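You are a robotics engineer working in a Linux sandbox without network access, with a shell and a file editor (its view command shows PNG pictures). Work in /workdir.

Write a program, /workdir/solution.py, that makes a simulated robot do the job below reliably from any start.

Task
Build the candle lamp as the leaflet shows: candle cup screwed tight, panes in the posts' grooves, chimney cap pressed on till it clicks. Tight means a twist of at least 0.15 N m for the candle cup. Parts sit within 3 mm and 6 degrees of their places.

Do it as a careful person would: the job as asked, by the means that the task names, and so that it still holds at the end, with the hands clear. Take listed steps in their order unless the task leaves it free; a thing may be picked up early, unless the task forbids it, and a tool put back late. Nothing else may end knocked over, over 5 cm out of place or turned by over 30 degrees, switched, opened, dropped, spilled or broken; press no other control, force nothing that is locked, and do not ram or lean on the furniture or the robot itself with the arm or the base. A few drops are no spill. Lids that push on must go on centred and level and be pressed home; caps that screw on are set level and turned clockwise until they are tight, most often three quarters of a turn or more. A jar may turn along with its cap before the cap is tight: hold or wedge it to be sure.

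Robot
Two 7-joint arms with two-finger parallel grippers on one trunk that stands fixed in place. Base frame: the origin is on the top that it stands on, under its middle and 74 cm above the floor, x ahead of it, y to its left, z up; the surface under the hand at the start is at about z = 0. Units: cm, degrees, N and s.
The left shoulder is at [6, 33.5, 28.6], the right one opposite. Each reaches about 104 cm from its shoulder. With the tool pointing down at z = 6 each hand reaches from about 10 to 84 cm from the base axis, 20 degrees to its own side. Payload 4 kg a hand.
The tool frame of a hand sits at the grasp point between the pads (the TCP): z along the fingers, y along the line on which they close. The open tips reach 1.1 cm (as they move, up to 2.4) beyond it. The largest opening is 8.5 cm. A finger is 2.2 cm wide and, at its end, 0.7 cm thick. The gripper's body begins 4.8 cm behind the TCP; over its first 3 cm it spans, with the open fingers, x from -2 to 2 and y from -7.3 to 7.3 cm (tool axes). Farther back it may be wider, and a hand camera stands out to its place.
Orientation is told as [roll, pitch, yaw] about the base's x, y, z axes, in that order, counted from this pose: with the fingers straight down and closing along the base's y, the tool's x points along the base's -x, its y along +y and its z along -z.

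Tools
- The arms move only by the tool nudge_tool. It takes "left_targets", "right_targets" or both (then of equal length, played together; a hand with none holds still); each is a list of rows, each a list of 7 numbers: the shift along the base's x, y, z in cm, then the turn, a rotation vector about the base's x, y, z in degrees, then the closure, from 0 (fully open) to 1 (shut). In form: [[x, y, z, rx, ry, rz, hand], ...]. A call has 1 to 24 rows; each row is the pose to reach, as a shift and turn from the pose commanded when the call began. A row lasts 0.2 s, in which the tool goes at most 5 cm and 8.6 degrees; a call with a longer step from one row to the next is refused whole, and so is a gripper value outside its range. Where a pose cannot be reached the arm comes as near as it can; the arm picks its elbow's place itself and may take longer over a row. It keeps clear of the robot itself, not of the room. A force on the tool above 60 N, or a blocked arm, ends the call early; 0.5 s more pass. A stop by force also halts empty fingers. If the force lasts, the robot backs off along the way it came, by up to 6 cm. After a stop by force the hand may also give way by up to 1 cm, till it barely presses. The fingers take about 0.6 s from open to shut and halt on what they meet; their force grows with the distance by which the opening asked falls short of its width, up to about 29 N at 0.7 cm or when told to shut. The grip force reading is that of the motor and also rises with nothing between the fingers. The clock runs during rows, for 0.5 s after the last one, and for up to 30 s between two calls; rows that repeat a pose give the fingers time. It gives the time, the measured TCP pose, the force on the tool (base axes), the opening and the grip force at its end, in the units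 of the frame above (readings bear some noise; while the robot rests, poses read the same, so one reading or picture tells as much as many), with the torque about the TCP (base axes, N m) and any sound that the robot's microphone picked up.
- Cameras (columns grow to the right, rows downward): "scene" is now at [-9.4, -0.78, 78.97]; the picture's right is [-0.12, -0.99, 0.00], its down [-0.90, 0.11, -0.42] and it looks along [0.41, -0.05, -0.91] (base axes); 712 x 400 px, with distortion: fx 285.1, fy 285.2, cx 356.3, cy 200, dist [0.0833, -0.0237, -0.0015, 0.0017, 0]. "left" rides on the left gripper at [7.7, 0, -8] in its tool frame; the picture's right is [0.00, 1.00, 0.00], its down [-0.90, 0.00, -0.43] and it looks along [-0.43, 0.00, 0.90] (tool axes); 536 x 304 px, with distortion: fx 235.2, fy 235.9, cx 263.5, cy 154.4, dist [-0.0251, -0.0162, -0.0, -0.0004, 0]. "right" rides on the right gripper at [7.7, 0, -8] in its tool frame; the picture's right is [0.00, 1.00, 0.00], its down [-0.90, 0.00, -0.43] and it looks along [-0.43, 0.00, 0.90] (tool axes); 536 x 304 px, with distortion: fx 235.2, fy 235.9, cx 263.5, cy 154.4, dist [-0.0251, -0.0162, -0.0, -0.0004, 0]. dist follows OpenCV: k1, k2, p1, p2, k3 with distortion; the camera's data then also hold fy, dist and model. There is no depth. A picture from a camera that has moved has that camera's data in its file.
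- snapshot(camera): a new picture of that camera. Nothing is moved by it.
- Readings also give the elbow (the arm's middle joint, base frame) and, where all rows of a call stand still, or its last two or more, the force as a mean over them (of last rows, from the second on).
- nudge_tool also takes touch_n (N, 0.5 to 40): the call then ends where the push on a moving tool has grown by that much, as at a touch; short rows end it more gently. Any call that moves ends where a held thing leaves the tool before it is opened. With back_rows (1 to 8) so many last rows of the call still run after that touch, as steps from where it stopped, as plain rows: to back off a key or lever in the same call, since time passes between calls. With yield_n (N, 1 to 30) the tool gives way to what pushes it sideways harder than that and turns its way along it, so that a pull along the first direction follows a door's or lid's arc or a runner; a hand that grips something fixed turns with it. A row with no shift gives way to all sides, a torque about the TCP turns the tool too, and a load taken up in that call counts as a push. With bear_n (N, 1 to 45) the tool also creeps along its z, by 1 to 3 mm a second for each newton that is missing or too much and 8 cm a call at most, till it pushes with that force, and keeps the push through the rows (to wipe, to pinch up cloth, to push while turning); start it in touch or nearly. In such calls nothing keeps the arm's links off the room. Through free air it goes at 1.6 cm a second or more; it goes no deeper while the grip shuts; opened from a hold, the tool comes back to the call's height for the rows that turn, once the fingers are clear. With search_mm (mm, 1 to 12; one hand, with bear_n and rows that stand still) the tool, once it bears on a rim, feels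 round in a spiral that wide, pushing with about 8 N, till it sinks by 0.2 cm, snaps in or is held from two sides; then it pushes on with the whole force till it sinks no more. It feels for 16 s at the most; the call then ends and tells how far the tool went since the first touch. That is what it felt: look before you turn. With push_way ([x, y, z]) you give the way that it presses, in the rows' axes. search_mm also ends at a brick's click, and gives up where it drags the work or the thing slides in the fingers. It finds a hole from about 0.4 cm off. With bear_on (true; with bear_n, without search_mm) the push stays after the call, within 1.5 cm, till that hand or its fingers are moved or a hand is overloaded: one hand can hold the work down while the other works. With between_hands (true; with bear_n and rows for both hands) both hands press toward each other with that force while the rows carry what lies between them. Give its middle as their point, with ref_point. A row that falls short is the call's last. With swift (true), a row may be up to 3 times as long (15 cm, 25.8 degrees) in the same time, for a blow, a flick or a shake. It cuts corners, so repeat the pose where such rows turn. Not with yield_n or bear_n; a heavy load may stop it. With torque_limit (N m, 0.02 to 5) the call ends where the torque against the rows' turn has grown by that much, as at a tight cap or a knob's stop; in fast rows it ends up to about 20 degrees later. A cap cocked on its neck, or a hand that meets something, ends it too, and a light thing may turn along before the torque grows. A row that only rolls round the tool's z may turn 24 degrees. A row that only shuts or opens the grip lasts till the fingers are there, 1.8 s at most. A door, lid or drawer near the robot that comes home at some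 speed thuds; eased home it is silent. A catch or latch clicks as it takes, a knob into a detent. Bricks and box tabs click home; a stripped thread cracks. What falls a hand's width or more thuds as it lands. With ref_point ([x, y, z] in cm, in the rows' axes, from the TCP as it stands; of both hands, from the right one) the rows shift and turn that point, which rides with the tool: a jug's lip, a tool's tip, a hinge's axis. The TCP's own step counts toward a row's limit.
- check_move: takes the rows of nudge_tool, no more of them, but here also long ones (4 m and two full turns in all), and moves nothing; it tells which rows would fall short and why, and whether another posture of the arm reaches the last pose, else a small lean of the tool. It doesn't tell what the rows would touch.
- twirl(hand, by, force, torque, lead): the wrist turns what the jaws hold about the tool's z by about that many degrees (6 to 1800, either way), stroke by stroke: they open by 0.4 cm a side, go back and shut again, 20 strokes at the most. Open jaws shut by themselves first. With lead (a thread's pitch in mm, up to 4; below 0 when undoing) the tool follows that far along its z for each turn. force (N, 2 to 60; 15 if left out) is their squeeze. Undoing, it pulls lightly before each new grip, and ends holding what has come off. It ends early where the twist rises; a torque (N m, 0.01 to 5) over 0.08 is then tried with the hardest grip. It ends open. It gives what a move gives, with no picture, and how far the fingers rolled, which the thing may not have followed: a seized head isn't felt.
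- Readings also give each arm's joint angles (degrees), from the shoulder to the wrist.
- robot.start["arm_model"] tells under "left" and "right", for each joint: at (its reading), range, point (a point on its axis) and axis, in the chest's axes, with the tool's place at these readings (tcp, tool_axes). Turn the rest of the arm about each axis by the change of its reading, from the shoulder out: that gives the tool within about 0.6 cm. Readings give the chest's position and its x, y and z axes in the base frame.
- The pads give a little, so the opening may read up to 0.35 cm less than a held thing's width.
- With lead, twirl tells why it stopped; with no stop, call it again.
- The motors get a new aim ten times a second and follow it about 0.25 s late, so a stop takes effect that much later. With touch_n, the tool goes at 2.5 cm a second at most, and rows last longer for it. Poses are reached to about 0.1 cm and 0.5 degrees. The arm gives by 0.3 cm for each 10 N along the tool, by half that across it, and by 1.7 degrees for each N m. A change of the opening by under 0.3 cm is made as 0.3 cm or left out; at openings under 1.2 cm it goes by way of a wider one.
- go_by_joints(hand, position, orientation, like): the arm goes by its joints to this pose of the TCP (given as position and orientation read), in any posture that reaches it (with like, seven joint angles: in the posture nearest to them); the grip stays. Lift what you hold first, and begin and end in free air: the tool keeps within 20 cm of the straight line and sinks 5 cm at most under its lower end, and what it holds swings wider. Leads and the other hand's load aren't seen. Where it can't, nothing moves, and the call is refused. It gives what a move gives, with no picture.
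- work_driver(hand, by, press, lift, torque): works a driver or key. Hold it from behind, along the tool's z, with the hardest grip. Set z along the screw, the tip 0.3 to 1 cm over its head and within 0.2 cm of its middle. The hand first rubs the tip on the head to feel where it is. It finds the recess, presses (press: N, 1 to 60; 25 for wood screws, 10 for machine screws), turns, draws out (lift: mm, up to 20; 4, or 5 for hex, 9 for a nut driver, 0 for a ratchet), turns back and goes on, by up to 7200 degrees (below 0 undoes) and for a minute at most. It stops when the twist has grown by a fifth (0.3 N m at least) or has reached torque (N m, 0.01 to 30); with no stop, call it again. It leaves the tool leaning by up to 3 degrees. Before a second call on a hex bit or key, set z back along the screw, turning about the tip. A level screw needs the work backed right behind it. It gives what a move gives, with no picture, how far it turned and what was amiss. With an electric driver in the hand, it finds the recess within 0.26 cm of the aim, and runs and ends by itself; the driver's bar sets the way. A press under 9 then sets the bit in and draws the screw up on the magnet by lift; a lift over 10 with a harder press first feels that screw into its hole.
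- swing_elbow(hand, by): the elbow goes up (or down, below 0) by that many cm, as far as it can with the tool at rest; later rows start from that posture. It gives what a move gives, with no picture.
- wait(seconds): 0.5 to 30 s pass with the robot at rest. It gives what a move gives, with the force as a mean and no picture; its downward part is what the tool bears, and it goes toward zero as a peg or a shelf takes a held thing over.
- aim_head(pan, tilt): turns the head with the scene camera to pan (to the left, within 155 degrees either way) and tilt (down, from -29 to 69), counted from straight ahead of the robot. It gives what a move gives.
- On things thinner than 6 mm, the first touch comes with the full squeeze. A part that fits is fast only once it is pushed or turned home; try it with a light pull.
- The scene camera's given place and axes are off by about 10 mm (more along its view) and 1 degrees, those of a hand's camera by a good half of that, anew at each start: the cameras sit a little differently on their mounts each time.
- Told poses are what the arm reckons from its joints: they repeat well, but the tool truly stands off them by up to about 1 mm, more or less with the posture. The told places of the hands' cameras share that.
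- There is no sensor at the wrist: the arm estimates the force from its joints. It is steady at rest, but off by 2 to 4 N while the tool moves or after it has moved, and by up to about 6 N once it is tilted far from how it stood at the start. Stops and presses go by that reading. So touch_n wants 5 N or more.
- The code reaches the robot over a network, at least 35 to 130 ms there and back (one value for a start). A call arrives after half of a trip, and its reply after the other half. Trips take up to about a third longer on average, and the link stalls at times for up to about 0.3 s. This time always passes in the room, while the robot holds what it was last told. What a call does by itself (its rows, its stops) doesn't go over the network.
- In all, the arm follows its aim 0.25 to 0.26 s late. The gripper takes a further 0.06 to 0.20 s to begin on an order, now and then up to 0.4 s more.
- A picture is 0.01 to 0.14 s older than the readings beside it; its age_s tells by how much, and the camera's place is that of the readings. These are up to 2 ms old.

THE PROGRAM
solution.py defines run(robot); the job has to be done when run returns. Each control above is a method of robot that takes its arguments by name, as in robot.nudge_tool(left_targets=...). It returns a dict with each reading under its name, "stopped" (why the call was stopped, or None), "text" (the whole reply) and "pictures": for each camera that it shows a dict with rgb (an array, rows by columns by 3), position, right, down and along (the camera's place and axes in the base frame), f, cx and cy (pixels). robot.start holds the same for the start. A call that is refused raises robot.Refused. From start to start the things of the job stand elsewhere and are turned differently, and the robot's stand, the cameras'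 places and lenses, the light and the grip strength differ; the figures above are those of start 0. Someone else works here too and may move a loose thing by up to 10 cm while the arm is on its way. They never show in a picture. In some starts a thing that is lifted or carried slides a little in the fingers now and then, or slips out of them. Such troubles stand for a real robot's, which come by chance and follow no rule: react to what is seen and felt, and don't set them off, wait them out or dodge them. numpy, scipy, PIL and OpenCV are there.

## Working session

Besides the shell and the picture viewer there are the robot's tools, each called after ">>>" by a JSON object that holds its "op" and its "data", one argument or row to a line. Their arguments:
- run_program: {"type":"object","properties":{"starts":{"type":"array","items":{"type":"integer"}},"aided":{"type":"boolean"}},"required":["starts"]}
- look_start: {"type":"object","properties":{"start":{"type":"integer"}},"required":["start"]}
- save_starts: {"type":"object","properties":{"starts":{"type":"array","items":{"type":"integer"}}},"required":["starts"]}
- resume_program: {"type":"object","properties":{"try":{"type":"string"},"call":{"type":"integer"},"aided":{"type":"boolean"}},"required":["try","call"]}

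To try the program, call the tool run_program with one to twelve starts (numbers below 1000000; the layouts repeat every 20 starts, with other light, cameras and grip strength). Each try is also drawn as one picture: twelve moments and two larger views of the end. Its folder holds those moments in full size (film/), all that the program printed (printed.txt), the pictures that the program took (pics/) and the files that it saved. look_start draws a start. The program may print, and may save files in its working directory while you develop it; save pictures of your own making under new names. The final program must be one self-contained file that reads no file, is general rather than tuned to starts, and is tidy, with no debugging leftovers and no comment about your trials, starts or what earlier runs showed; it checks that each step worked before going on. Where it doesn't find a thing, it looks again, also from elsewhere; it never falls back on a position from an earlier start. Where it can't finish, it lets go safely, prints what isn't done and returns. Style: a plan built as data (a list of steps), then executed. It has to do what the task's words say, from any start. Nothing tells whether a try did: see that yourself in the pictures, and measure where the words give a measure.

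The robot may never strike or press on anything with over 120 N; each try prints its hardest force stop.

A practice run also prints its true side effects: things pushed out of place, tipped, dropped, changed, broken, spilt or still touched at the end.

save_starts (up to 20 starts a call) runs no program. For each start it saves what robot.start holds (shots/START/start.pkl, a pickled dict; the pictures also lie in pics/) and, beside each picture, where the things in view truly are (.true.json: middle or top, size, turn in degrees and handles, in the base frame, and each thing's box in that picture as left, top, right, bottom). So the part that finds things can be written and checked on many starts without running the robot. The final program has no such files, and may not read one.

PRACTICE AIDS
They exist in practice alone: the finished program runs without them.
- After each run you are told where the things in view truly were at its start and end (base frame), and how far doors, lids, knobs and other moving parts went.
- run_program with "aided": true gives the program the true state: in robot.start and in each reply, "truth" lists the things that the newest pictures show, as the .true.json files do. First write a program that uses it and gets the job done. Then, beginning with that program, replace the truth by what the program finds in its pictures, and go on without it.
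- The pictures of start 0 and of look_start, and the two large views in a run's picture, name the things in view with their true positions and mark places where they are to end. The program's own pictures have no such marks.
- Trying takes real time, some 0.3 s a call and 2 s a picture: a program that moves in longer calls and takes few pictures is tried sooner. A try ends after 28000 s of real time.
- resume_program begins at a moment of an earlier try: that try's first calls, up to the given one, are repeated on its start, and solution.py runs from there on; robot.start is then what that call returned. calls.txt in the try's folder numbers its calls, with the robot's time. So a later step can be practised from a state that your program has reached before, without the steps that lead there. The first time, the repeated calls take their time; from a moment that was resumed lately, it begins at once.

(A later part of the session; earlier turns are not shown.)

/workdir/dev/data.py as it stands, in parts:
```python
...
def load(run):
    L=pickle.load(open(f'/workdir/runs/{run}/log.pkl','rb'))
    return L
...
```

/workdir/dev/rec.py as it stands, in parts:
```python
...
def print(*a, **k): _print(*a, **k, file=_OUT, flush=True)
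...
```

>>> {"op": "run_program", "data": {
  "starts": [210,211,212,213,214,215,216,217,218,219]
}}

```text
start 210: the program ran to its end; ended at 765 s after 389 calls; force stops 0; side effects: none; picture: runs/037_start210/film.png
truly, at the start (base frame, cm): lamp foot middle [29.9, -36.9, 1.7], turned -97.0 degrees; drip dish middle [40.8, -30.2, 0.5], turned -91.0 degrees; lamp candle middle [54.5, -11.6, 2.5], turned -148.0 degrees; grooved post middle [13.4, -26.6, 8.2], turned 93.0 degrees; grooved post middle [18.1, -22.4, 8.2], turned -177.0 degrees; grooved post middle [23.4, -26.1, 8.2], turned 93.0 degrees; grooved post middle [28.1, -21.8, 8.2], turned 93.0 degrees; amber pane middle [23.9, -51.3, 6.9], turned -90.0 degrees; amber pane middle [29.1, -51.3, 6.9], turned -90.0 degrees; amber pane middle [33.9, -51.3, 6.9], turned -90.0 degrees; amber pane middle [38.9, -51.3, 6.9], turned -90.0 degrees; lamp top frame middle [10.9, -50.2, 0.6], turned 163.0 degrees; lamp roof middle [38.5, -12.2, 3.3], turned -92.0 degrees; candle cup middle [43.6, -37.3, 1.5], turned -148.0 degrees; chimney cap middle [25.1, -62.9, 1.1], turned -153.0 degrees; fondue fork middle [26.6, -4.8, 9.3], turned -90.0 degrees
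truly, at the end (base frame, cm): lamp foot middle [30.4, -37.1, 1.7], turned -124.0 degrees; drip dish middle [30.4, -37.1, 2.4], turned -165.0 degrees; lamp candle middle [30.4, -37.1, 6.3], turned 62.0 degrees; grooved post middle [36.1, -36.0, 7.8], turned 146.0 degrees; grooved post middle [29.3, -31.4, 7.8], turned -124.0 degrees; grooved post middle [24.7, -38.2, 7.8], turned -35.0 degrees; grooved post middle [31.5, -42.8, 7.8], turned 56.0 degrees; amber pane middle [27.0, -34.8, 7.7], turned 56.0 degrees; amber pane middle [32.7, -33.7, 7.7], turned -34.0 degrees; amber pane middle [33.8, -39.4, 7.7], turned -124.0 degrees; lamp top frame middle [30.4, -37.1, 14.1], turned -124.0 degrees; lamp roof middle [30.4, -37.2, 17.2], turned -34.0 degrees; candle cup middle [30.4, -37.1, 3.7], turned 159.0 degrees; chimney cap middle [30.4, -37.2, 20.6], turned -97.0 degrees; pane holder middle [31.5, -51.3, 1.4], turned -90.0 degrees; post holder middle [20.8, -24.2, 1.2], turned -87.0 degrees
The lamp is built.

start 211: the program ran to its end; ended at 681 s after 361 calls; force stops 0; side effects: none; picture: runs/037_start211/film.png
truly, at the start (base frame, cm): lamp foot middle [36.1, -38.9, 1.7], turned -8.0 degrees; drip dish middle [23.4, -39.4, 0.5], turned 61.0 degrees; lamp candle middle [27.0, -65.4, 2.5], turned 54.0 degrees; grooved post middle [25.5, -28.2, 8.2], turned 88.0 degrees; grooved post middle [30.6, -24.3, 8.2], turned 178.0 degrees; grooved post middle [35.5, -28.5, 8.2], turned 88.0 degrees; grooved post middle [40.6, -24.7, 8.2], turned 88.0 degrees; amber pane middle [24.4, -51.5, 6.9], turned -90.0 degrees; amber pane middle [29.6, -51.5, 6.9], turned -90.0 degrees; amber pane middle [34.4, -51.6, 6.9], turned -90.0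 degrees; amber pane middle [39.4, -51.6, 6.9], turned -90.0 degrees; lamp top frame middle [10.0, -62.0, 0.6], turned -138.0 degrees; lamp roof middle [37.9, -14.1, 3.3], turned -89.0 degrees; candle cup middle [13.5, -24.1, 1.5], turned -22.0 degrees; chimney cap middle [15.0, -36.5, 1.1], turned -141.0 degrees; lamp leaflet middle [57.2, -30.4, 13.3], turned -92.0 degrees
truly, at the end (base frame, cm): lamp foot middle [36.1, -38.7, 1.7], turned -16.0 degrees; drip dish middle [36.1, -38.7, 2.4], turned 65.0 degrees; grooved post middle [41.2, -35.9, 7.8], turned 164.0 degrees; grooved post middle [31.0, -41.6, 7.8], turned -16.0 degrees; grooved post middle [39.0, -43.8, 7.8], turned 73.0 degrees; grooved post middle [33.3, -33.7, 7.8], turned -106.0 degrees; amber pane middle [32.2, -37.6, 7.7], turned 75.0 degrees; amber pane middle [37.3, -34.7, 7.7], turned -16.0 degrees; amber pane middle [35.0, -42.6, 7.7], turned 164.0 degrees; lamp top frame middle [36.2, -38.7, 14.1], turned -106.0 degrees; lamp roof middle [36.1, -38.7, 17.2], turned -106.0 degrees; chimney cap middle [36.1, -38.7, 20.7], turned -157.0 degrees; lamp leaflet middle [57.2, -30.4, 13.3], turned -92.0 degrees; post holder middle [33.0, -26.4, 1.2], turned -92.0 degrees; pane holder middle [32.0, -51.5, 1.4], turned -90.0 degrees; fondue leaflet middle [49.5, 17.9, 13.3], turned -90.0 degrees
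The lamp is built.

start 212: the program ran to its end; ended at 758 s after 392 calls; force stops 0; side effects: none; picture: runs/037_start212/film.png
truly, at the start (base frame, cm): lamp foot middle [29.5, -8.0, 1.7], turned -90.0 degrees; drip dish middle [44.3, -0.6, 0.5], turned -91.0 degrees; lamp candle middle [45.2, -33.1, 2.5], turned -172.0 degrees; grooved post middle [19.7, 2.2, 8.2], turned 87.0 degrees; grooved post middle [24.9, 5.9, 8.2], turned 177.0 degrees; grooved post middle [29.7, 1.7, 8.2], turned 87.0 degrees; grooved post middle [34.9, 5.4, 8.2], turned 87.0 degrees; amber pane middle [22.3, -19.8, 6.9], turned -93.0 degrees; amber pane middle [27.5, -20.1, 6.9], turned -93.0 degrees; amber pane middle [32.3, -20.3, 6.9], turned -93.0 degrees; amber pane middle [37.3, -20.6, 6.9], turned -93.0 degrees; lamp top frame middle [23.1, -35.7, 0.6], turned -92.0 degrees; lamp roof middle [37.5, 17.8, 3.3], turned -86.0 degrees; candle cup middle [44.0, 7.3, 1.5], turned -158.0 degrees; chimney cap middle [42.3, -10.9, 1.1], turned -76.0 degrees; lamp leaflet middle [59.9, -6.7, 13.3], turned -89.0 degrees
truly, at the end (base frame, cm): lamp foot middle [29.6, -8.2, 1.7], turned -103.0 degrees; grooved post middle [24.7, -11.2, 7.8], turned -13.0 degrees; grooved post middle [32.7, -13.1, 7.8], turned 77.0 degrees; grooved post middle [26.5, -3.2, 7.8], turned -104.0 degrees; grooved post middle [34.6, -5.1, 7.8], turned 167.0 degrees; amber pane middle [33.6, -9.2, 7.7], turned -103.0 degrees; amber pane middle [28.6, -12.2, 7.7], turned 167.0 degrees; amber pane middle [25.5, -7.3, 7.7], turned 77.0 degrees; lamp top frame middle [29.6, -8.2, 14.1], turned -103.0 degrees; lamp roof middle [29.5, -8.1, 17.2], turned -103.0 degrees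; chimney cap middle [29.5, -8.1, 20.6], turned -89.0 degrees; carousel platter middle [24.0, -49.0, 9.3], turned -90.0 degrees; carousel vane middle [44.3, -45.8, 2.9], turned 0.0 degrees; pane holder middle [29.9, -20.2, 1.4], turned -93.0 degrees; post holder middle [27.3, 3.8, 1.2], turned -93.0 degrees; carousel vane middle [44.3, -52.1, 2.9], turned 0.0 degrees
The lamp is built.

start 213: the program ran to its end; ended at 694 s after 354 calls; force stops 0; side effects: none; picture: runs/037_start213/film.png
truly, at the start (base frame, cm): lamp foot middle [35.9, -37.6, 1.7], turned 85.0 degrees; drip dish middle [41.4, -23.9, 0.5], turned 87.0 degrees; lamp candle middle [37.4, -62.6, 2.5], turned -35.0 degrees; grooved post middle [18.9, -27.3, 8.2], turned 90.0 degrees; grooved post middle [23.8, -23.3, 8.2], turned -180.0 degrees; grooved post middle [28.9, -27.2, 8.2], turned 90.0 degrees; grooved post middle [33.8, -23.2, 8.2], turned 90.0 degrees; amber pane middle [23.9, -52.8, 6.9], turned -90.0 degrees; amber pane middle [29.1, -52.8, 6.9], turned -90.0 degrees; amber pane middle [33.9, -52.8, 6.9], turned -90.0 degrees; amber pane middle [38.9, -52.8, 6.9], turned -90.0 degrees; lamp top frame middle [11.1, -61.5, 0.6], turned -22.0 degrees; lamp roof middle [39.5, -12.4, 3.3], turned -86.0 degrees; candle cup middle [27.9, -14.9, 1.5], turned -144.0 degrees; chimney cap middle [14.1, -43.7, 1.1], turned 179.0 degrees; carousel platter middle [24.0, -79.0, 9.3], turned -90.0 degrees
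truly, at the end (base frame, cm): lamp foot middle [35.9, -37.6, 1.7], turned 73.0 degrees; drip dish middle [36.0, -37.6, 2.4], turned 30.0 degrees; lamp candle middle [35.9, -37.6, 6.3], turned -31.0 degrees; grooved post middle [33.1, -32.5, 7.8], turned -107.0 degrees; grooved post middle [41.0, -34.8, 7.8], turned 163.0 degrees; grooved post middle [30.8, -40.3, 7.8], turned -17.0 degrees; grooved post middle [38.7, -42.7, 7.8], turned 73.0 degrees; amber pane middle [39.9, -38.8, 7.7], turned -107.0 degrees; amber pane middle [32.0, -36.4, 7.7], turned 73.0 degrees; amber pane middle [37.2, -33.6, 7.7], turned -17.0 degrees; amber pane middle [34.8, -41.5, 7.7], turned 163.0 degrees; lamp top frame middle [35.9, -37.5, 14.1], turned -17.0 degrees; lamp roof middle [35.9, -37.5, 17.2], turned -107.0 degrees; candle cup middle [35.9, -37.6, 3.7], turned -178.0 degrees; chimney cap middle [35.9, -37.5, 20.6], turned 163.0 degrees; lamp leaflet middle [60.1, -41.0, 13.3], turned -90.0 degrees
The lamp is built.

start 214: the program ran to its end; ended at 702 s after 361 calls; force stops 0; side effects: none; picture: runs/037_start214/film.png
truly, at the start (base frame, cm): lamp foot middle [31.3, 1.1, 1.7], turned -89.0 degrees; drip dish middle [45.0, 14.5, 0.5], turned -109.0 degrees; lamp candle middle [43.2, 1.0, 2.5], turned 67.0 degrees; grooved post middle [21.3, 11.5, 8.2], turned 89.0 degrees; grooved post middle [26.4, 15.4, 8.2], turned 179.0 degrees; grooved post middle [31.3, 11.2, 8.2], turned 89.0 degrees; grooved post middle [36.4, 15.1, 8.2], turned 89.0 degrees; amber pane middle [22.6, -11.4, 6.9], turned -88.0 degrees; amber pane middle [27.9, -11.3, 6.9], turned -88.0 degrees; amber pane middle [32.6, -11.1, 6.9], turned -88.0 degrees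; amber pane middle [37.6, -11.0, 6.9], turned -88.0 degrees; lamp top frame middle [10.7, -16.6, 0.6], turned -64.0 degrees; lamp roof middle [37.5, 27.6, 3.3], turned -86.0 degrees; candle cup middle [15.7, 8.6, 1.5], turned 24.0 degrees; chimney cap middle [25.2, 22.8, 1.1], turned -28.0 degrees; lamp leaflet middle [59.9, 1.5, 13.3], turned -89.0 degrees
truly, at the end (base frame, cm): lamp foot middle [31.5, 1.1, 1.7], turned -98.0 degrees; grooved post middle [26.9, -2.4, 7.8], turned -7.0 degrees; grooved post middle [28.0, 5.7, 7.8], turned -98.0 degrees; amber pane middle [27.4, 1.7, 7.7], turned -98.0 degrees; lamp top frame middle [31.5, 1.1, 14.1], turned 172.0 degrees; lamp roof middle [31.5, 1.2, 17.2], turned 172.0 degrees; chimney cap middle [31.5, 1.2, 20.6], turned -121.0 degrees; pane holder middle [30.2, -11.2, 1.4], turned -88.0 degrees; fondue fork middle [26.6, 40.8, 9.3], turned -90.0 degrees; warmer leg middle [21.1, 40.8, 5.6], turned -90.0 degrees; post holder middle [28.8, 13.3, 1.2], turned -91.0 degrees; fondue slate middle [17.6, 58.0, 1.0], turned -90.0 degrees; warmer leg middle [15.6, 38.0, 5.6], turned -90.0 degrees; fondue leaflet middle [49.5, 58.0, 13.3], turned -90.0 degrees; lamp leaflet middle [59.9, 1.5, 13.3], turned -89.0 degrees; fondue fork middle [26.6, 35.2, 9.3], turned -90.0 degrees
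Starting over with "post 4 in the foot": the post does not look seated.
The lamp is built.

start 215: the program ran to its end; ended at 680 s after 352 calls; force stops 0; side effects: none; picture: runs/037_start215/film.png
truly, at the start (base frame, cm): lamp foot middle [29.5, 2.0, 1.7], turned -90.0 degrees; drip dish middle [40.4, 12.3, 0.5], turned -118.0 degrees; lamp candle middle [33.7, -21.1, 2.5], turned 61.0 degrees; grooved post middle [18.1, 11.4, 8.2], turned 89.0 degrees; grooved post middle [23.2, 15.3, 8.2], turned 179.0 degrees; grooved post middle [28.1, 11.2, 8.2], turned 89.0 degrees; grooved post middle [33.2, 15.1, 8.2], turned 89.0 degrees; amber pane middle [21.4, -11.2, 6.9], turned -87.0 degrees; amber pane middle [26.6, -10.9, 6.9], turned -87.0 degrees; amber pane middle [31.4, -10.6, 6.9], turned -87.0 degrees; amber pane middle [36.4, -10.4, 6.9], turned -87.0 degrees; lamp top frame middle [19.5, -25.0, 0.6], turned -117.0 degrees; lamp roof middle [41.0, 25.9, 3.3], turned -88.0 degrees; candle cup middle [43.5, -19.6, 1.5], turned 7.0 degrees; chimney cap middle [45.2, -12.6, 1.1], turned 86.0 degrees; fondue fork middle [26.6, 35.2, 9.3], turned -90.0 degrees
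truly, at the end (base frame, cm): lamp foot middle [29.4, 2.1, 1.7], turned -110.0 degrees; grooved post middle [24.1, -0.4, 7.8], turned -20.0 degrees; grooved post middle [31.8, -3.2, 7.8], turned 70.0 degrees; grooved post middle [34.6, 4.6, 7.8], turned 160.0 degrees; grooved post middle [26.9, 7.4, 7.8], turned -110.0 degrees; amber pane middle [25.5, 3.5, 7.7], turned 70.0 degrees; amber pane middle [27.9, -1.8, 7.7], turned 160.0 degrees; amber pane middle [33.2, 0.7, 7.7], turned -110.0 degrees; lamp top frame middle [29.4, 2.1, 14.1], turned -110.0 degrees; lamp roof middle [29.4, 2.1, 17.2], turned -109.0 degrees; chimney cap middle [29.4, 2.1, 20.6], turned 62.0 degrees; post holder middle [25.7, 13.2, 1.2], turned -91.0 degrees; pane holder middle [28.9, -10.7, 1.4], turned -87.0 degrees; carousel platter middle [24.0, -39.0, 9.3], turned -90.0 degrees; carousel base middle [28.2, -58.0, 0.9], turned -90.0 degrees; carousel vane middle [44.3, -54.7, 2.9], turned 0.0 degrees
The lamp is built.

start 216: the program ran to its end; ended at 747 s after 373 calls; force stops 0; side effects: none; picture: runs/037_start216/film.png
truly, at the start (base frame, cm): lamp foot middle [29.5, -3.0, 1.7], turned -90.0 degrees; drip dish middle [43.7, -2.7, 0.5], turned -94.0 degrees; lamp candle middle [51.2, 22.1, 2.5], turned 88.0 degrees; grooved post middle [19.4, 6.1, 8.2], turned 90.0 degrees; grooved post middle [24.3, 10.1, 8.2], turned -180.0 degrees; grooved post middle [29.4, 6.1, 8.2], turned 90.0 degrees; grooved post middle [34.3, 10.1, 8.2], turned 90.0 degrees; amber pane middle [29.2, -15.7, 6.9], turned -93.0 degrees; amber pane middle [34.4, -15.9, 6.9], turned -93.0 degrees; amber pane middle [39.2, -16.1, 6.9], turned -93.0 degrees; amber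 pane middle [44.2, -16.3, 6.9], turned -93.0 degrees; lamp top frame middle [11.7, -13.0, 0.6], turned -139.0 degrees; lamp roof middle [38.5, 22.8, 3.3], turned -92.0 degrees; candle cup middle [42.9, 12.1, 1.5], turned -46.0 degrees; chimney cap middle [27.8, 21.0, 1.1], turned 161.0 degrees; lamp leaflet middle [58.6, -2.7, 13.3], turned -89.0 degrees
truly, at the end (base frame, cm): lamp foot middle [29.5, -3.3, 1.7], turned -96.0 degrees; lamp candle middle [29.5, -3.3, 6.3], turned -157.0 degrees; grooved post middle [25.0, -6.9, 7.8], turned -6.0 degrees; grooved post middle [33.2, -7.8, 7.8], turned 84.0 degrees; grooved post middle [25.9, 1.2, 7.8], turned -96.0 degrees; grooved post middle [34.0, 0.4, 7.8], turned 174.0 degrees; amber pane middle [33.6, -3.7, 7.7], turned -96.0 degrees; amber pane middle [29.9, 0.8, 7.7], turned -6.0 degrees; amber pane middle [25.5, -2.9, 7.7], turned 84.0 degrees; lamp top frame middle [29.6, -3.2, 14.1], turned 84.0 degrees; lamp roof middle [29.5, -3.2, 17.2], turned 175.0 degrees; chimney cap middle [29.6, -3.2, 20.7], turned 126.0 degrees; fondue leaflet middle [49.5, 53.0, 13.3], turned -90.0 degrees; fondue fork middle [26.6, 35.8, 9.3], turned -90.0 degrees; post holder middle [26.8, 8.1, 1.2], turned -90.0 degrees; warmer leg middle [21.1, 35.8, 5.6], turned -90.0 degrees
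Starting over with "pane 4 in the grooves": the pane does not look seated.
The lamp is built.

start 217: the program ran to its end; ended at 670 s after 330 calls; force stops 0; side effects: none; picture: runs/037_start217/film.png
truly, at the start (base frame, cm): lamp foot middle [29.5, -8.0, 1.7], turned -90.0 degrees; drip dish middle [42.8, -2.2, 0.5], turned 44.0 degrees; lamp candle middle [9.9, -0.2, 2.5], turned 26.0 degrees; grooved post middle [19.5, 1.8, 8.2], turned 89.0 degrees; grooved post middle [24.5, 5.7, 8.2], turned 179.0 degrees; grooved post middle [29.5, 1.6, 8.2], turned 89.0 degrees; grooved post middle [34.5, 5.6, 8.2], turned 89.0 degrees; amber pane middle [15.2, -20.5, 6.9], turned -89.0 degrees; amber pane middle [20.4, -20.4, 6.9], turned -89.0 degrees; amber pane middle [25.2, -20.3, 6.9], turned -89.0 degrees; amber pane middle [30.2, -20.2, 6.9], turned -89.0 degrees; lamp top frame middle [20.6, -36.1, 0.6], turned -3.0 degrees; lamp roof middle [37.7, 18.6, 3.3], turned -96.0 degrees; candle cup middle [40.7, -18.6, 1.5], turned 168.0 degrees; chimney cap middle [11.4, 11.0, 1.1], turned 129.0 degrees; lamp leaflet middle [59.4, -8.0, 13.3], turned -90.0 degrees
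truly, at the end (base frame, cm): lamp foot middle [29.5, -8.1, 1.7], turned -94.0 degrees; lamp candle middle [29.5, -8.2, 6.3], turned 22.0 degrees; grooved post middle [25.1, -12.0, 7.8], turned -4.0 degrees; grooved post middle [33.3, -12.5, 7.8], turned 86.0 degrees; grooved post middle [25.7, -3.8, 7.8], turned -94.0 degrees; grooved post middle [33.9, -4.3, 7.8], turned 176.0 degrees; amber pane middle [25.4, -7.9, 7.7], turned -94.0 degrees; amber pane middle [29.2, -12.2, 7.7], turned 176.0 degrees; lamp top frame middle [29.5, -8.1, 14.1], turned -4.0 degrees; lamp roof middle [29.4, -8.1, 17.2], turned -94.0 degrees; chimney cap middle [29.4, -8.1, 20.6], turned 126.0 degrees; fondue leaflet middle [49.5, 48.0, 13.3], turned -90.0 degrees; fondue fork middle [26.6, 30.8, 9.3], turned -90.0 degrees; post holder middle [27.0, 3.7, 1.2], turned -91.0 degrees; pane holder middle [22.8, -20.3, 1.4], turned -89.0 degrees; warmer leg middle [21.1, 30.8, 5.6], turned -90.0 degrees
The lamp is built.

start 218: the program ran to its end; ended at 743 s after 413 calls; force stops 0; side effects: none; picture: runs/037_start218/film.png
truly, at the start (base frame, cm): lamp foot middle [26.4, -36.6, 1.7], turned -86.0 degrees; drip dish middle [43.9, -34.1, 0.5], turned -154.0 degrees; lamp candle middle [37.2, -35.4, 2.5], turned -10.0 degrees; grooved post middle [12.9, -26.7, 8.2], turned 89.0 degrees; grooved post middle [18.0, -22.8, 8.2], turned 179.0 degrees; grooved post middle [22.9, -26.9, 8.2], turned 89.0 degrees; grooved post middle [28.0, -23.0, 8.2], turned 89.0 degrees; amber pane middle [23.9, -51.8, 6.9], turned -89.0 degrees; amber pane middle [29.2, -51.7, 6.9], turned -89.0 degrees; amber pane middle [33.9, -51.6, 6.9], turned -89.0 degrees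; amber pane middle [38.9, -51.6, 6.9], turned -89.0 degrees; lamp top frame middle [9.4, -61.9, 0.6], turned -142.0 degrees; lamp roof middle [37.6, -12.2, 3.3], turned -97.0 degrees; candle cup middle [44.4, -42.6, 1.5], turned 67.0 degrees; fondue fork middle [26.6, -4.8, 9.3], turned -90.0 degrees; fondue fork middle [26.6, 0.8, 9.3], turned -90.0 degrees
truly, at the end (base frame, cm): lamp foot middle [26.5, -36.6, 1.7], turned -88.0 degrees; drip dish middle [26.5, -36.6, 2.4], turned -131.0 degrees; lamp candle middle [26.5, -36.6, 6.3], turned -48.0 degrees; grooved post middle [22.5, -40.8, 7.8], turned 2.0 degrees; grooved post middle [22.2, -32.6, 7.8], turned -89.0 degrees; grooved post middle [30.4, -32.4, 7.8], turned -178.0 degrees; grooved post middle [30.7, -40.6, 7.8], turned 92.0 degrees; amber pane middle [26.4, -32.5, 7.7], turned 2.0 degrees; amber pane middle [26.6, -40.7, 7.7], turned -178.0 degrees; amber pane middle [30.6, -36.5, 7.7], turned -88.0 degrees; amber pane middle [22.3, -36.7, 7.7], turned 92.0 degrees; lamp top frame middle [26.5, -36.6, 14.1], turned -178.0 degrees; lamp roof middle [26.4, -36.6, 17.2], turned -88.0 degrees; candle cup middle [26.5, -36.6, 3.7], turned -17.0 degrees; chimney cap middle [26.4, -36.6, 20.6], turned 32.0 degrees; post holder middle [20.5, -24.9, 1.2], turned -91.0 degrees
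The lamp is built.

start 219: the program ran to its end; ended at 701 s after 370 calls; force stops 0; side effects: none; picture: runs/037_start219/film.png
truly, at the start (base frame, cm): lamp foot middle [29.3, 40.9, 1.7], turned -92.0 degrees; drip dish middle [44.8, 55.3, 0.5], turned 128.0 degrees; lamp candle middle [43.9, 36.1, 2.5], turned -53.0 degrees; grooved post middle [22.7, 53.8, 8.2], turned 90.0 degrees; grooved post middle [27.7, 57.8, 8.2], turned -180.0 degrees; grooved post middle [32.7, 53.8, 8.2], turned 90.0 degrees; grooved post middle [37.7, 57.8, 8.2], turned 90.0 degrees; amber pane middle [23.9, 28.7, 6.9], turned -90.0 degrees; amber pane middle [29.1, 28.7, 6.9], turned -90.0 degrees; amber pane middle [33.9, 28.7, 6.9], turned -90.0 degrees; amber pane middle [38.9, 28.7, 6.9], turned -90.0 degrees; lamp top frame middle [7.0, 19.2, 0.6], turned -169.0 degrees; lamp roof middle [38.5, 68.1, 3.3], turned -90.0 degrees; candle cup middle [40.6, 44.8, 1.5], turned 15.0 degrees; carousel vane middle [44.4, 4.2, 2.9], turned 0.0 degrees; carousel vane middle [44.3, -2.1, 2.9], turned 0.0 degrees
truly, at the end (base frame, cm): lamp foot middle [29.4, 41.1, 1.7], turned -102.0 degrees; grooved post middle [24.5, 37.9, 7.8], turned -11.0 degrees; grooved post middle [32.5, 36.2, 7.8], turned 78.0 degrees; grooved post middle [34.2, 44.2, 7.8], turned 167.0 degrees; grooved post middle [26.2, 45.9, 7.8], turned -102.0 degrees; amber pane middle [25.3, 42.0, 7.7], turned 78.0 degrees; amber pane middle [28.5, 37.1, 7.7], turned 168.0 degrees; amber pane middle [33.3, 40.2, 7.7], turned -102.0 degrees; lamp top frame middle [29.4, 41.1, 14.1], turned -102.0 degrees; lamp roof middle [29.5, 41.1, 17.2], turned -12.0 degrees; chimney cap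 middle [29.5, 41.1, 20.6], turned -157.0 degrees; pane holder middle [31.4, 28.7, 1.4], turned -90.0 degrees; carousel vane middle [44.3, -27.3, 2.9], turned 0.0 degrees; post holder middle [30.2, 55.8, 1.2], turned -90.0 degrees; carousel vane middle [44.3, -21.0, 2.9], turned 0.0 degrees; lamp leaflet middle [59.4, 42.0, 13.3], turned -90.0 degrees
The lamp is built.
```

```bash
cd /workdir && cmp solution.py /tmp/final_037.py && echo same; ls runs/037_start210 runs/037_start210/film; grep -c . runs/037_start210/calls.txt; sed -n 1,5p runs/037_start210/calls.txt; grep -n -i "snap\b\|click\|heard\|thud" runs/037_start21*/calls.txt | cut -c1-260 | head -40
```

```text
same
runs/037_start210:
calls.txt
film
film.png
pics
printed.txt
solution.py

runs/037_start210/film:
00_0s.png
01_28s.png
02_78s.png
03_106s.png
04_136s.png
05_180s.png
06_240s.png
07_301s.png
08_374s.png
09_470s.png
10_620s.png
11_765s.png
389
1 3.0 s nudge_tool
2 3.1 s snapshot
3 7.5 s nudge_tool
4 7.6 s snapshot
5 12.1 s nudge_tool
```

View /workdir/runs/037_start214/film.png

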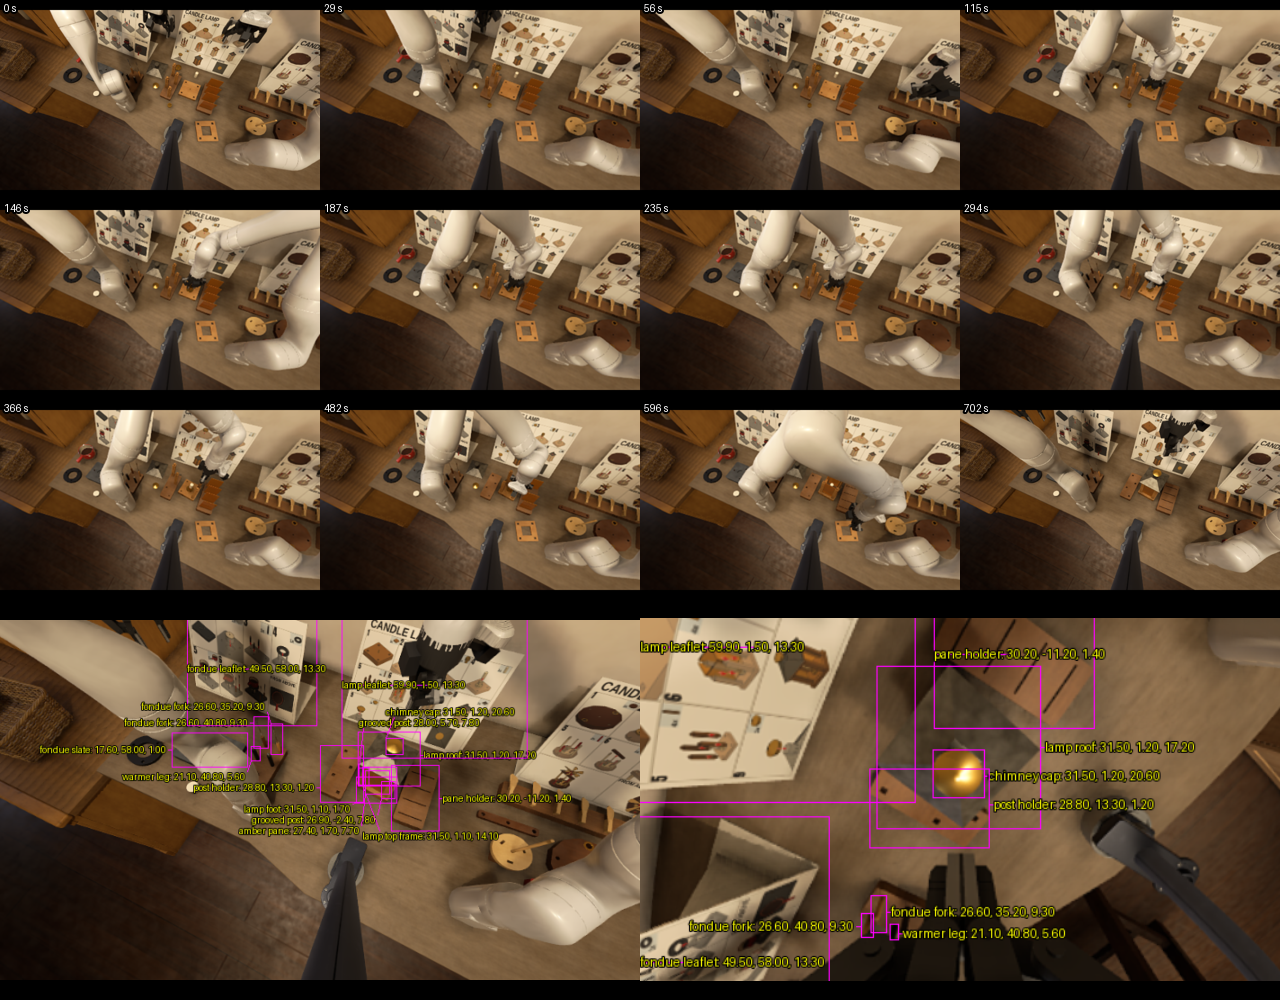

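```bash
cd /workdir && ls runs/037_start214/pics | tail -40; ls runs/037_start214/pics | wc -l; tail -60 runs/037_start214/calls.txt | tr '\n' ';'; cat $(ls runs/037_start214/pics/*.json | tail -1) | head -c 900
```

```text
325_left.json
325_left.png
328_left.json
328_left.png
330_left.json
330_left.png
336_left.json
336_left.png
343_left.json
343_left.png
346_left.json
346_left.png
349_left.json
349_left.png
352_left.json
352_left.png
355_left.json
355_left.png
360_left.json
360_left.png
363_left.json
363_left.png
365_left.json
365_left.png
369_left.json
369_left.png
372_left.json
372_left.png
378_left.json
378_left.png
383_right.json
383_right.png
387_right.json
387_right.png
390_right.json
390_right.png
397_right.json
397_right.png
399_right.json
399_right.png
164
302 590.3 s snapshot;303 591.8 s nudge_tool;304 593.1 s nudge_tool;305 593.1 s snapshot;306 596.5 s nudge_tool;307 596.5 s snapshot;308 600.6 s nudge_tool;309 602.2 s nudge_tool;310 602.3 s snapshot;311 603.5 s nudge_tool;312 609.0 s nudge_tool;313 609.1 s snapshot;314 612.1 s nudge_tool;315 617.4 s nudge_tool;316 618.9 s nudge_tool;317 619.6 s nudge_tool;318 619.8 s snapshot;319 620.8 s nudge_tool;320 622.2 s nudge_tool;321 622.2 s snapshot;322 627.0 s nudge_tool;323 627.1 s snapshot;324 631.1 s nudge_tool;325 632.2 s nudge_tool;326 632.3 s snapshot;327 633.5 s nudge_tool;328 638.5 s nudge_tool;329 638.5 s snapshot;330 640.8 s nudge_tool;331 646.0 s nudge_tool;332 646.8 s nudge_tool;333 647.7 s nudge_tool;334 649.0 s nudge_tool;335 649.1 s snapshot;336 654.2 s nudge_tool;337 655.3 s nudge_tool;338 660.3 s nudge_tool;339 662.0 s swing_elbow;340 662.0 s snapshot;341 666.0 s nudge_tool;342 667.6 s nudge_tool;343 667.7 s snapshot;344 668.8 s nudge_tool;345 673.8 s nudge_tool;346 673.8 s snapshot;347 675.1 s nudge_tool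;348 680.5 s nudge_tool;349 684.8 s nudge_tool;350 685.8 s nudge_tool;351 687.3 s nudge_tool;352 688.7 s nudge_tool;353 688.7 s snapshot;354 690.3 s nudge_tool;355 690.4 s snapshot;356 694.4 s nudge_tool;357 697.0 s nudge_tool;358 699.0 s nudge_tool;359 700.1 s nudge_tool;360 700.9 s nudge_tool;361 701.8 s nudge_tool;{"position": [35.58, -5.39, 41.3], "right": [-0.8492, -0.528, 0.0055], "down": [-0.4741, 0.7672, 0.4321], "along": [-0.2324, 0.3643, -0.9018], "f": 235.2, "cx": 263.5, "cy": 154.4, "fy": 235.9, "dist": [-0.0251, -0.0162, -0.0, -0.0004, 0], "model": "radial", "age_s": 0.047}
```

```bash
cd /workdir && cat > /tmp/chk.py <<'E'
import glob, json, numpy as np, cv2
feet={210:(30.4,-37.1),211:(36.1,-38.7),212:(29.6,-8.2),213:(35.9,-37.6),214:(31.5,1.1),215:(29.4,2.1),216:(29.5,-3.3),217:(29.5,-8.1),218:(26.5,-36.6),219:(29.4,41.1)}
tiles=[]
for s,(x,y) in feet.items():
    fs=sorted(f for f in glob.glob(f'runs/037_start{s}/pics/*.json') if 'true' not in f and 'scene' not in f)
    info=[json.load(open(f)) for f in fs]
    # TCP-ish point the camera looks at
    near=[]
    for f,c in zip(fs,info):
        p=np.array(c['position']);a=np.array(c['along'])
        t=(13-p[2])/a[2]; q=p+t*a
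        near.append((np.hypot(p[0]-x,p[1]-y), np.hypot(q[0]-x,q[1]-y), p[2]))
    print(s,len(fs),' '.join('%d:%.0f/%.0f'%(i-len(fs),n[0],n[2]) for i,n in enumerate(near) if i>=len(fs)-22))
E
python3 /tmp/chk.py
```

```text
210 80 -22:9/20 -21:9/36 -20:9/20 -19:9/28 -18:25/26 -17:10/35 -16:10/19 -15:11/27 -14:22/16 -13:23/8 -12:11/25 -11:11/22 -10:13/29 -9:20/23 -8:20/15 -7:14/31 -6:8/36 -5:29/18 -4:29/11 -3:8/35 -2:8/38 -1:8/41
211 76 -22:21/27 -21:9/36 -20:9/20 -19:9/28 -18:24/27 -17:9/36 -16:9/20 -15:9/28 -14:43/19 -13:43/11 -12:10/27 -11:9/24 -10:9/32 -9:21/22 -8:21/15 -7:14/31 -6:8/36 -5:18/10 -4:17/4 -3:11/28 -2:16/29 -1:8/41
212 77 -22:20/27 -21:9/36 -20:9/20 -19:9/28 -18:21/27 -17:9/36 -16:9/21 -15:9/28 -14:24/18 -13:24/10 -12:10/27 -11:9/24 -10:9/32 -9:25/23 -8:26/15 -7:14/31 -6:8/36 -5:19/18 -4:19/10 -3:8/35 -2:8/38 -1:8/41
213 76 -22:23/27 -21:9/36 -20:9/20 -19:9/28 -18:24/27 -17:9/36 -16:9/20 -15:9/28 -14:36/19 -13:36/11 -12:10/27 -11:9/24 -10:9/32 -9:19/23 -8:19/15 -7:14/31 -6:7/36 -5:28/12 -4:26/5 -3:11/30 -2:15/32 -1:7/41
214 81 -22:20/27 -21:9/36 -20:9/20 -19:9/28 -18:22/27 -17:9/36 -16:9/20 -15:9/28 -14:27/18 -13:27/10 -12:10/27 -11:9/24 -10:9/32 -9:25/22 -8:25/15 -7:14/31 -6:8/36 -5:27/19 -4:27/11 -3:8/35 -2:8/38 -1:8/41
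215 77 -22:21/27 -21:9/36 -20:9/21 -19:9/28 -18:22/27 -17:9/36 -16:9/20 -15:9/28 -14:27/19 -13:27/11 -12:9/27 -11:9/24 -10:9/32 -9:21/23 -8:21/15 -7:14/31 -6:8/36 -5:17/18 -4:17/10 -3:8/35 -2:8/38 -1:8/41
216 83 -22:9/20 -21:9/28 -20:9/28 -19:9/36 -18:9/20 -17:9/36 -16:9/20 -15:9/28 -14:12/19 -13:12/11 -12:10/27 -11:9/24 -10:9/32 -9:26/23 -8:26/15 -7:14/31 -6:8/36 -5:20/19 -4:20/11 -3:8/35 -2:8/38 -1:8/41
217 77 -22:22/27 -21:9/36 -20:9/20 -19:9/28 -18:15/24 -17:10/33 -16:11/17 -15:13/25 -14:24/19 -13:24/11 -12:10/27 -11:9/24 -10:9/32 -9:27/23 -8:27/15 -7:14/31 -6:8/36 -5:22/18 -4:22/10 -3:8/35 -2:8/38 -1:7/41
218 76 -22:25/26 -21:9/34 -20:9/19 -19:10/26 -18:12/23 -17:11/32 -16:11/16 -15:14/23 -14:25/18 -13:25/10 -12:10/27 -11:9/24 -10:8/32 -9:25/22 -8:25/14 -7:14/31 -6:7/36 -5:22/14 -4:20/7 -3:10/31 -2:13/33 -1:7/41
219 76 -22:22/27 -21:9/36 -20:9/20 -19:9/28 -18:27/23 -17:11/32 -16:11/16 -15:14/23 -14:38/14 -13:35/7 -12:12/24 -11:11/20 -10:14/28 -9:21/22 -8:21/14 -7:14/31 -6:8/36 -5:19/12 -4:18/5 -3:11/30 -2:15/32 -1:8/41
```

```bash
cd /workdir && cat > /tmp/chk2.py <<'E'
import glob, numpy as np, cv2
for name,starts in (('a',range(210,215)),('b',range(215,220))):
    rows=[]
    for s in starts:
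        fs=sorted(f for f in glob.glob(f'runs/037_start{s}/pics/*.png') if 'scene' not in f)
        row=[]
        for i in (-15,-10,-2):
            im=cv2.imread(fs[i]); cv2.putText(im,str(s),(5,22),0,0.7,(0,255,255),2); row.append(im)
        rows.append(np.hstack(row))
    cv2.imwrite(f'/tmp/check037_{name}.png',np.vstack(rows))
E
python3 /tmp/chk2.py
```

```text
(no output)
```

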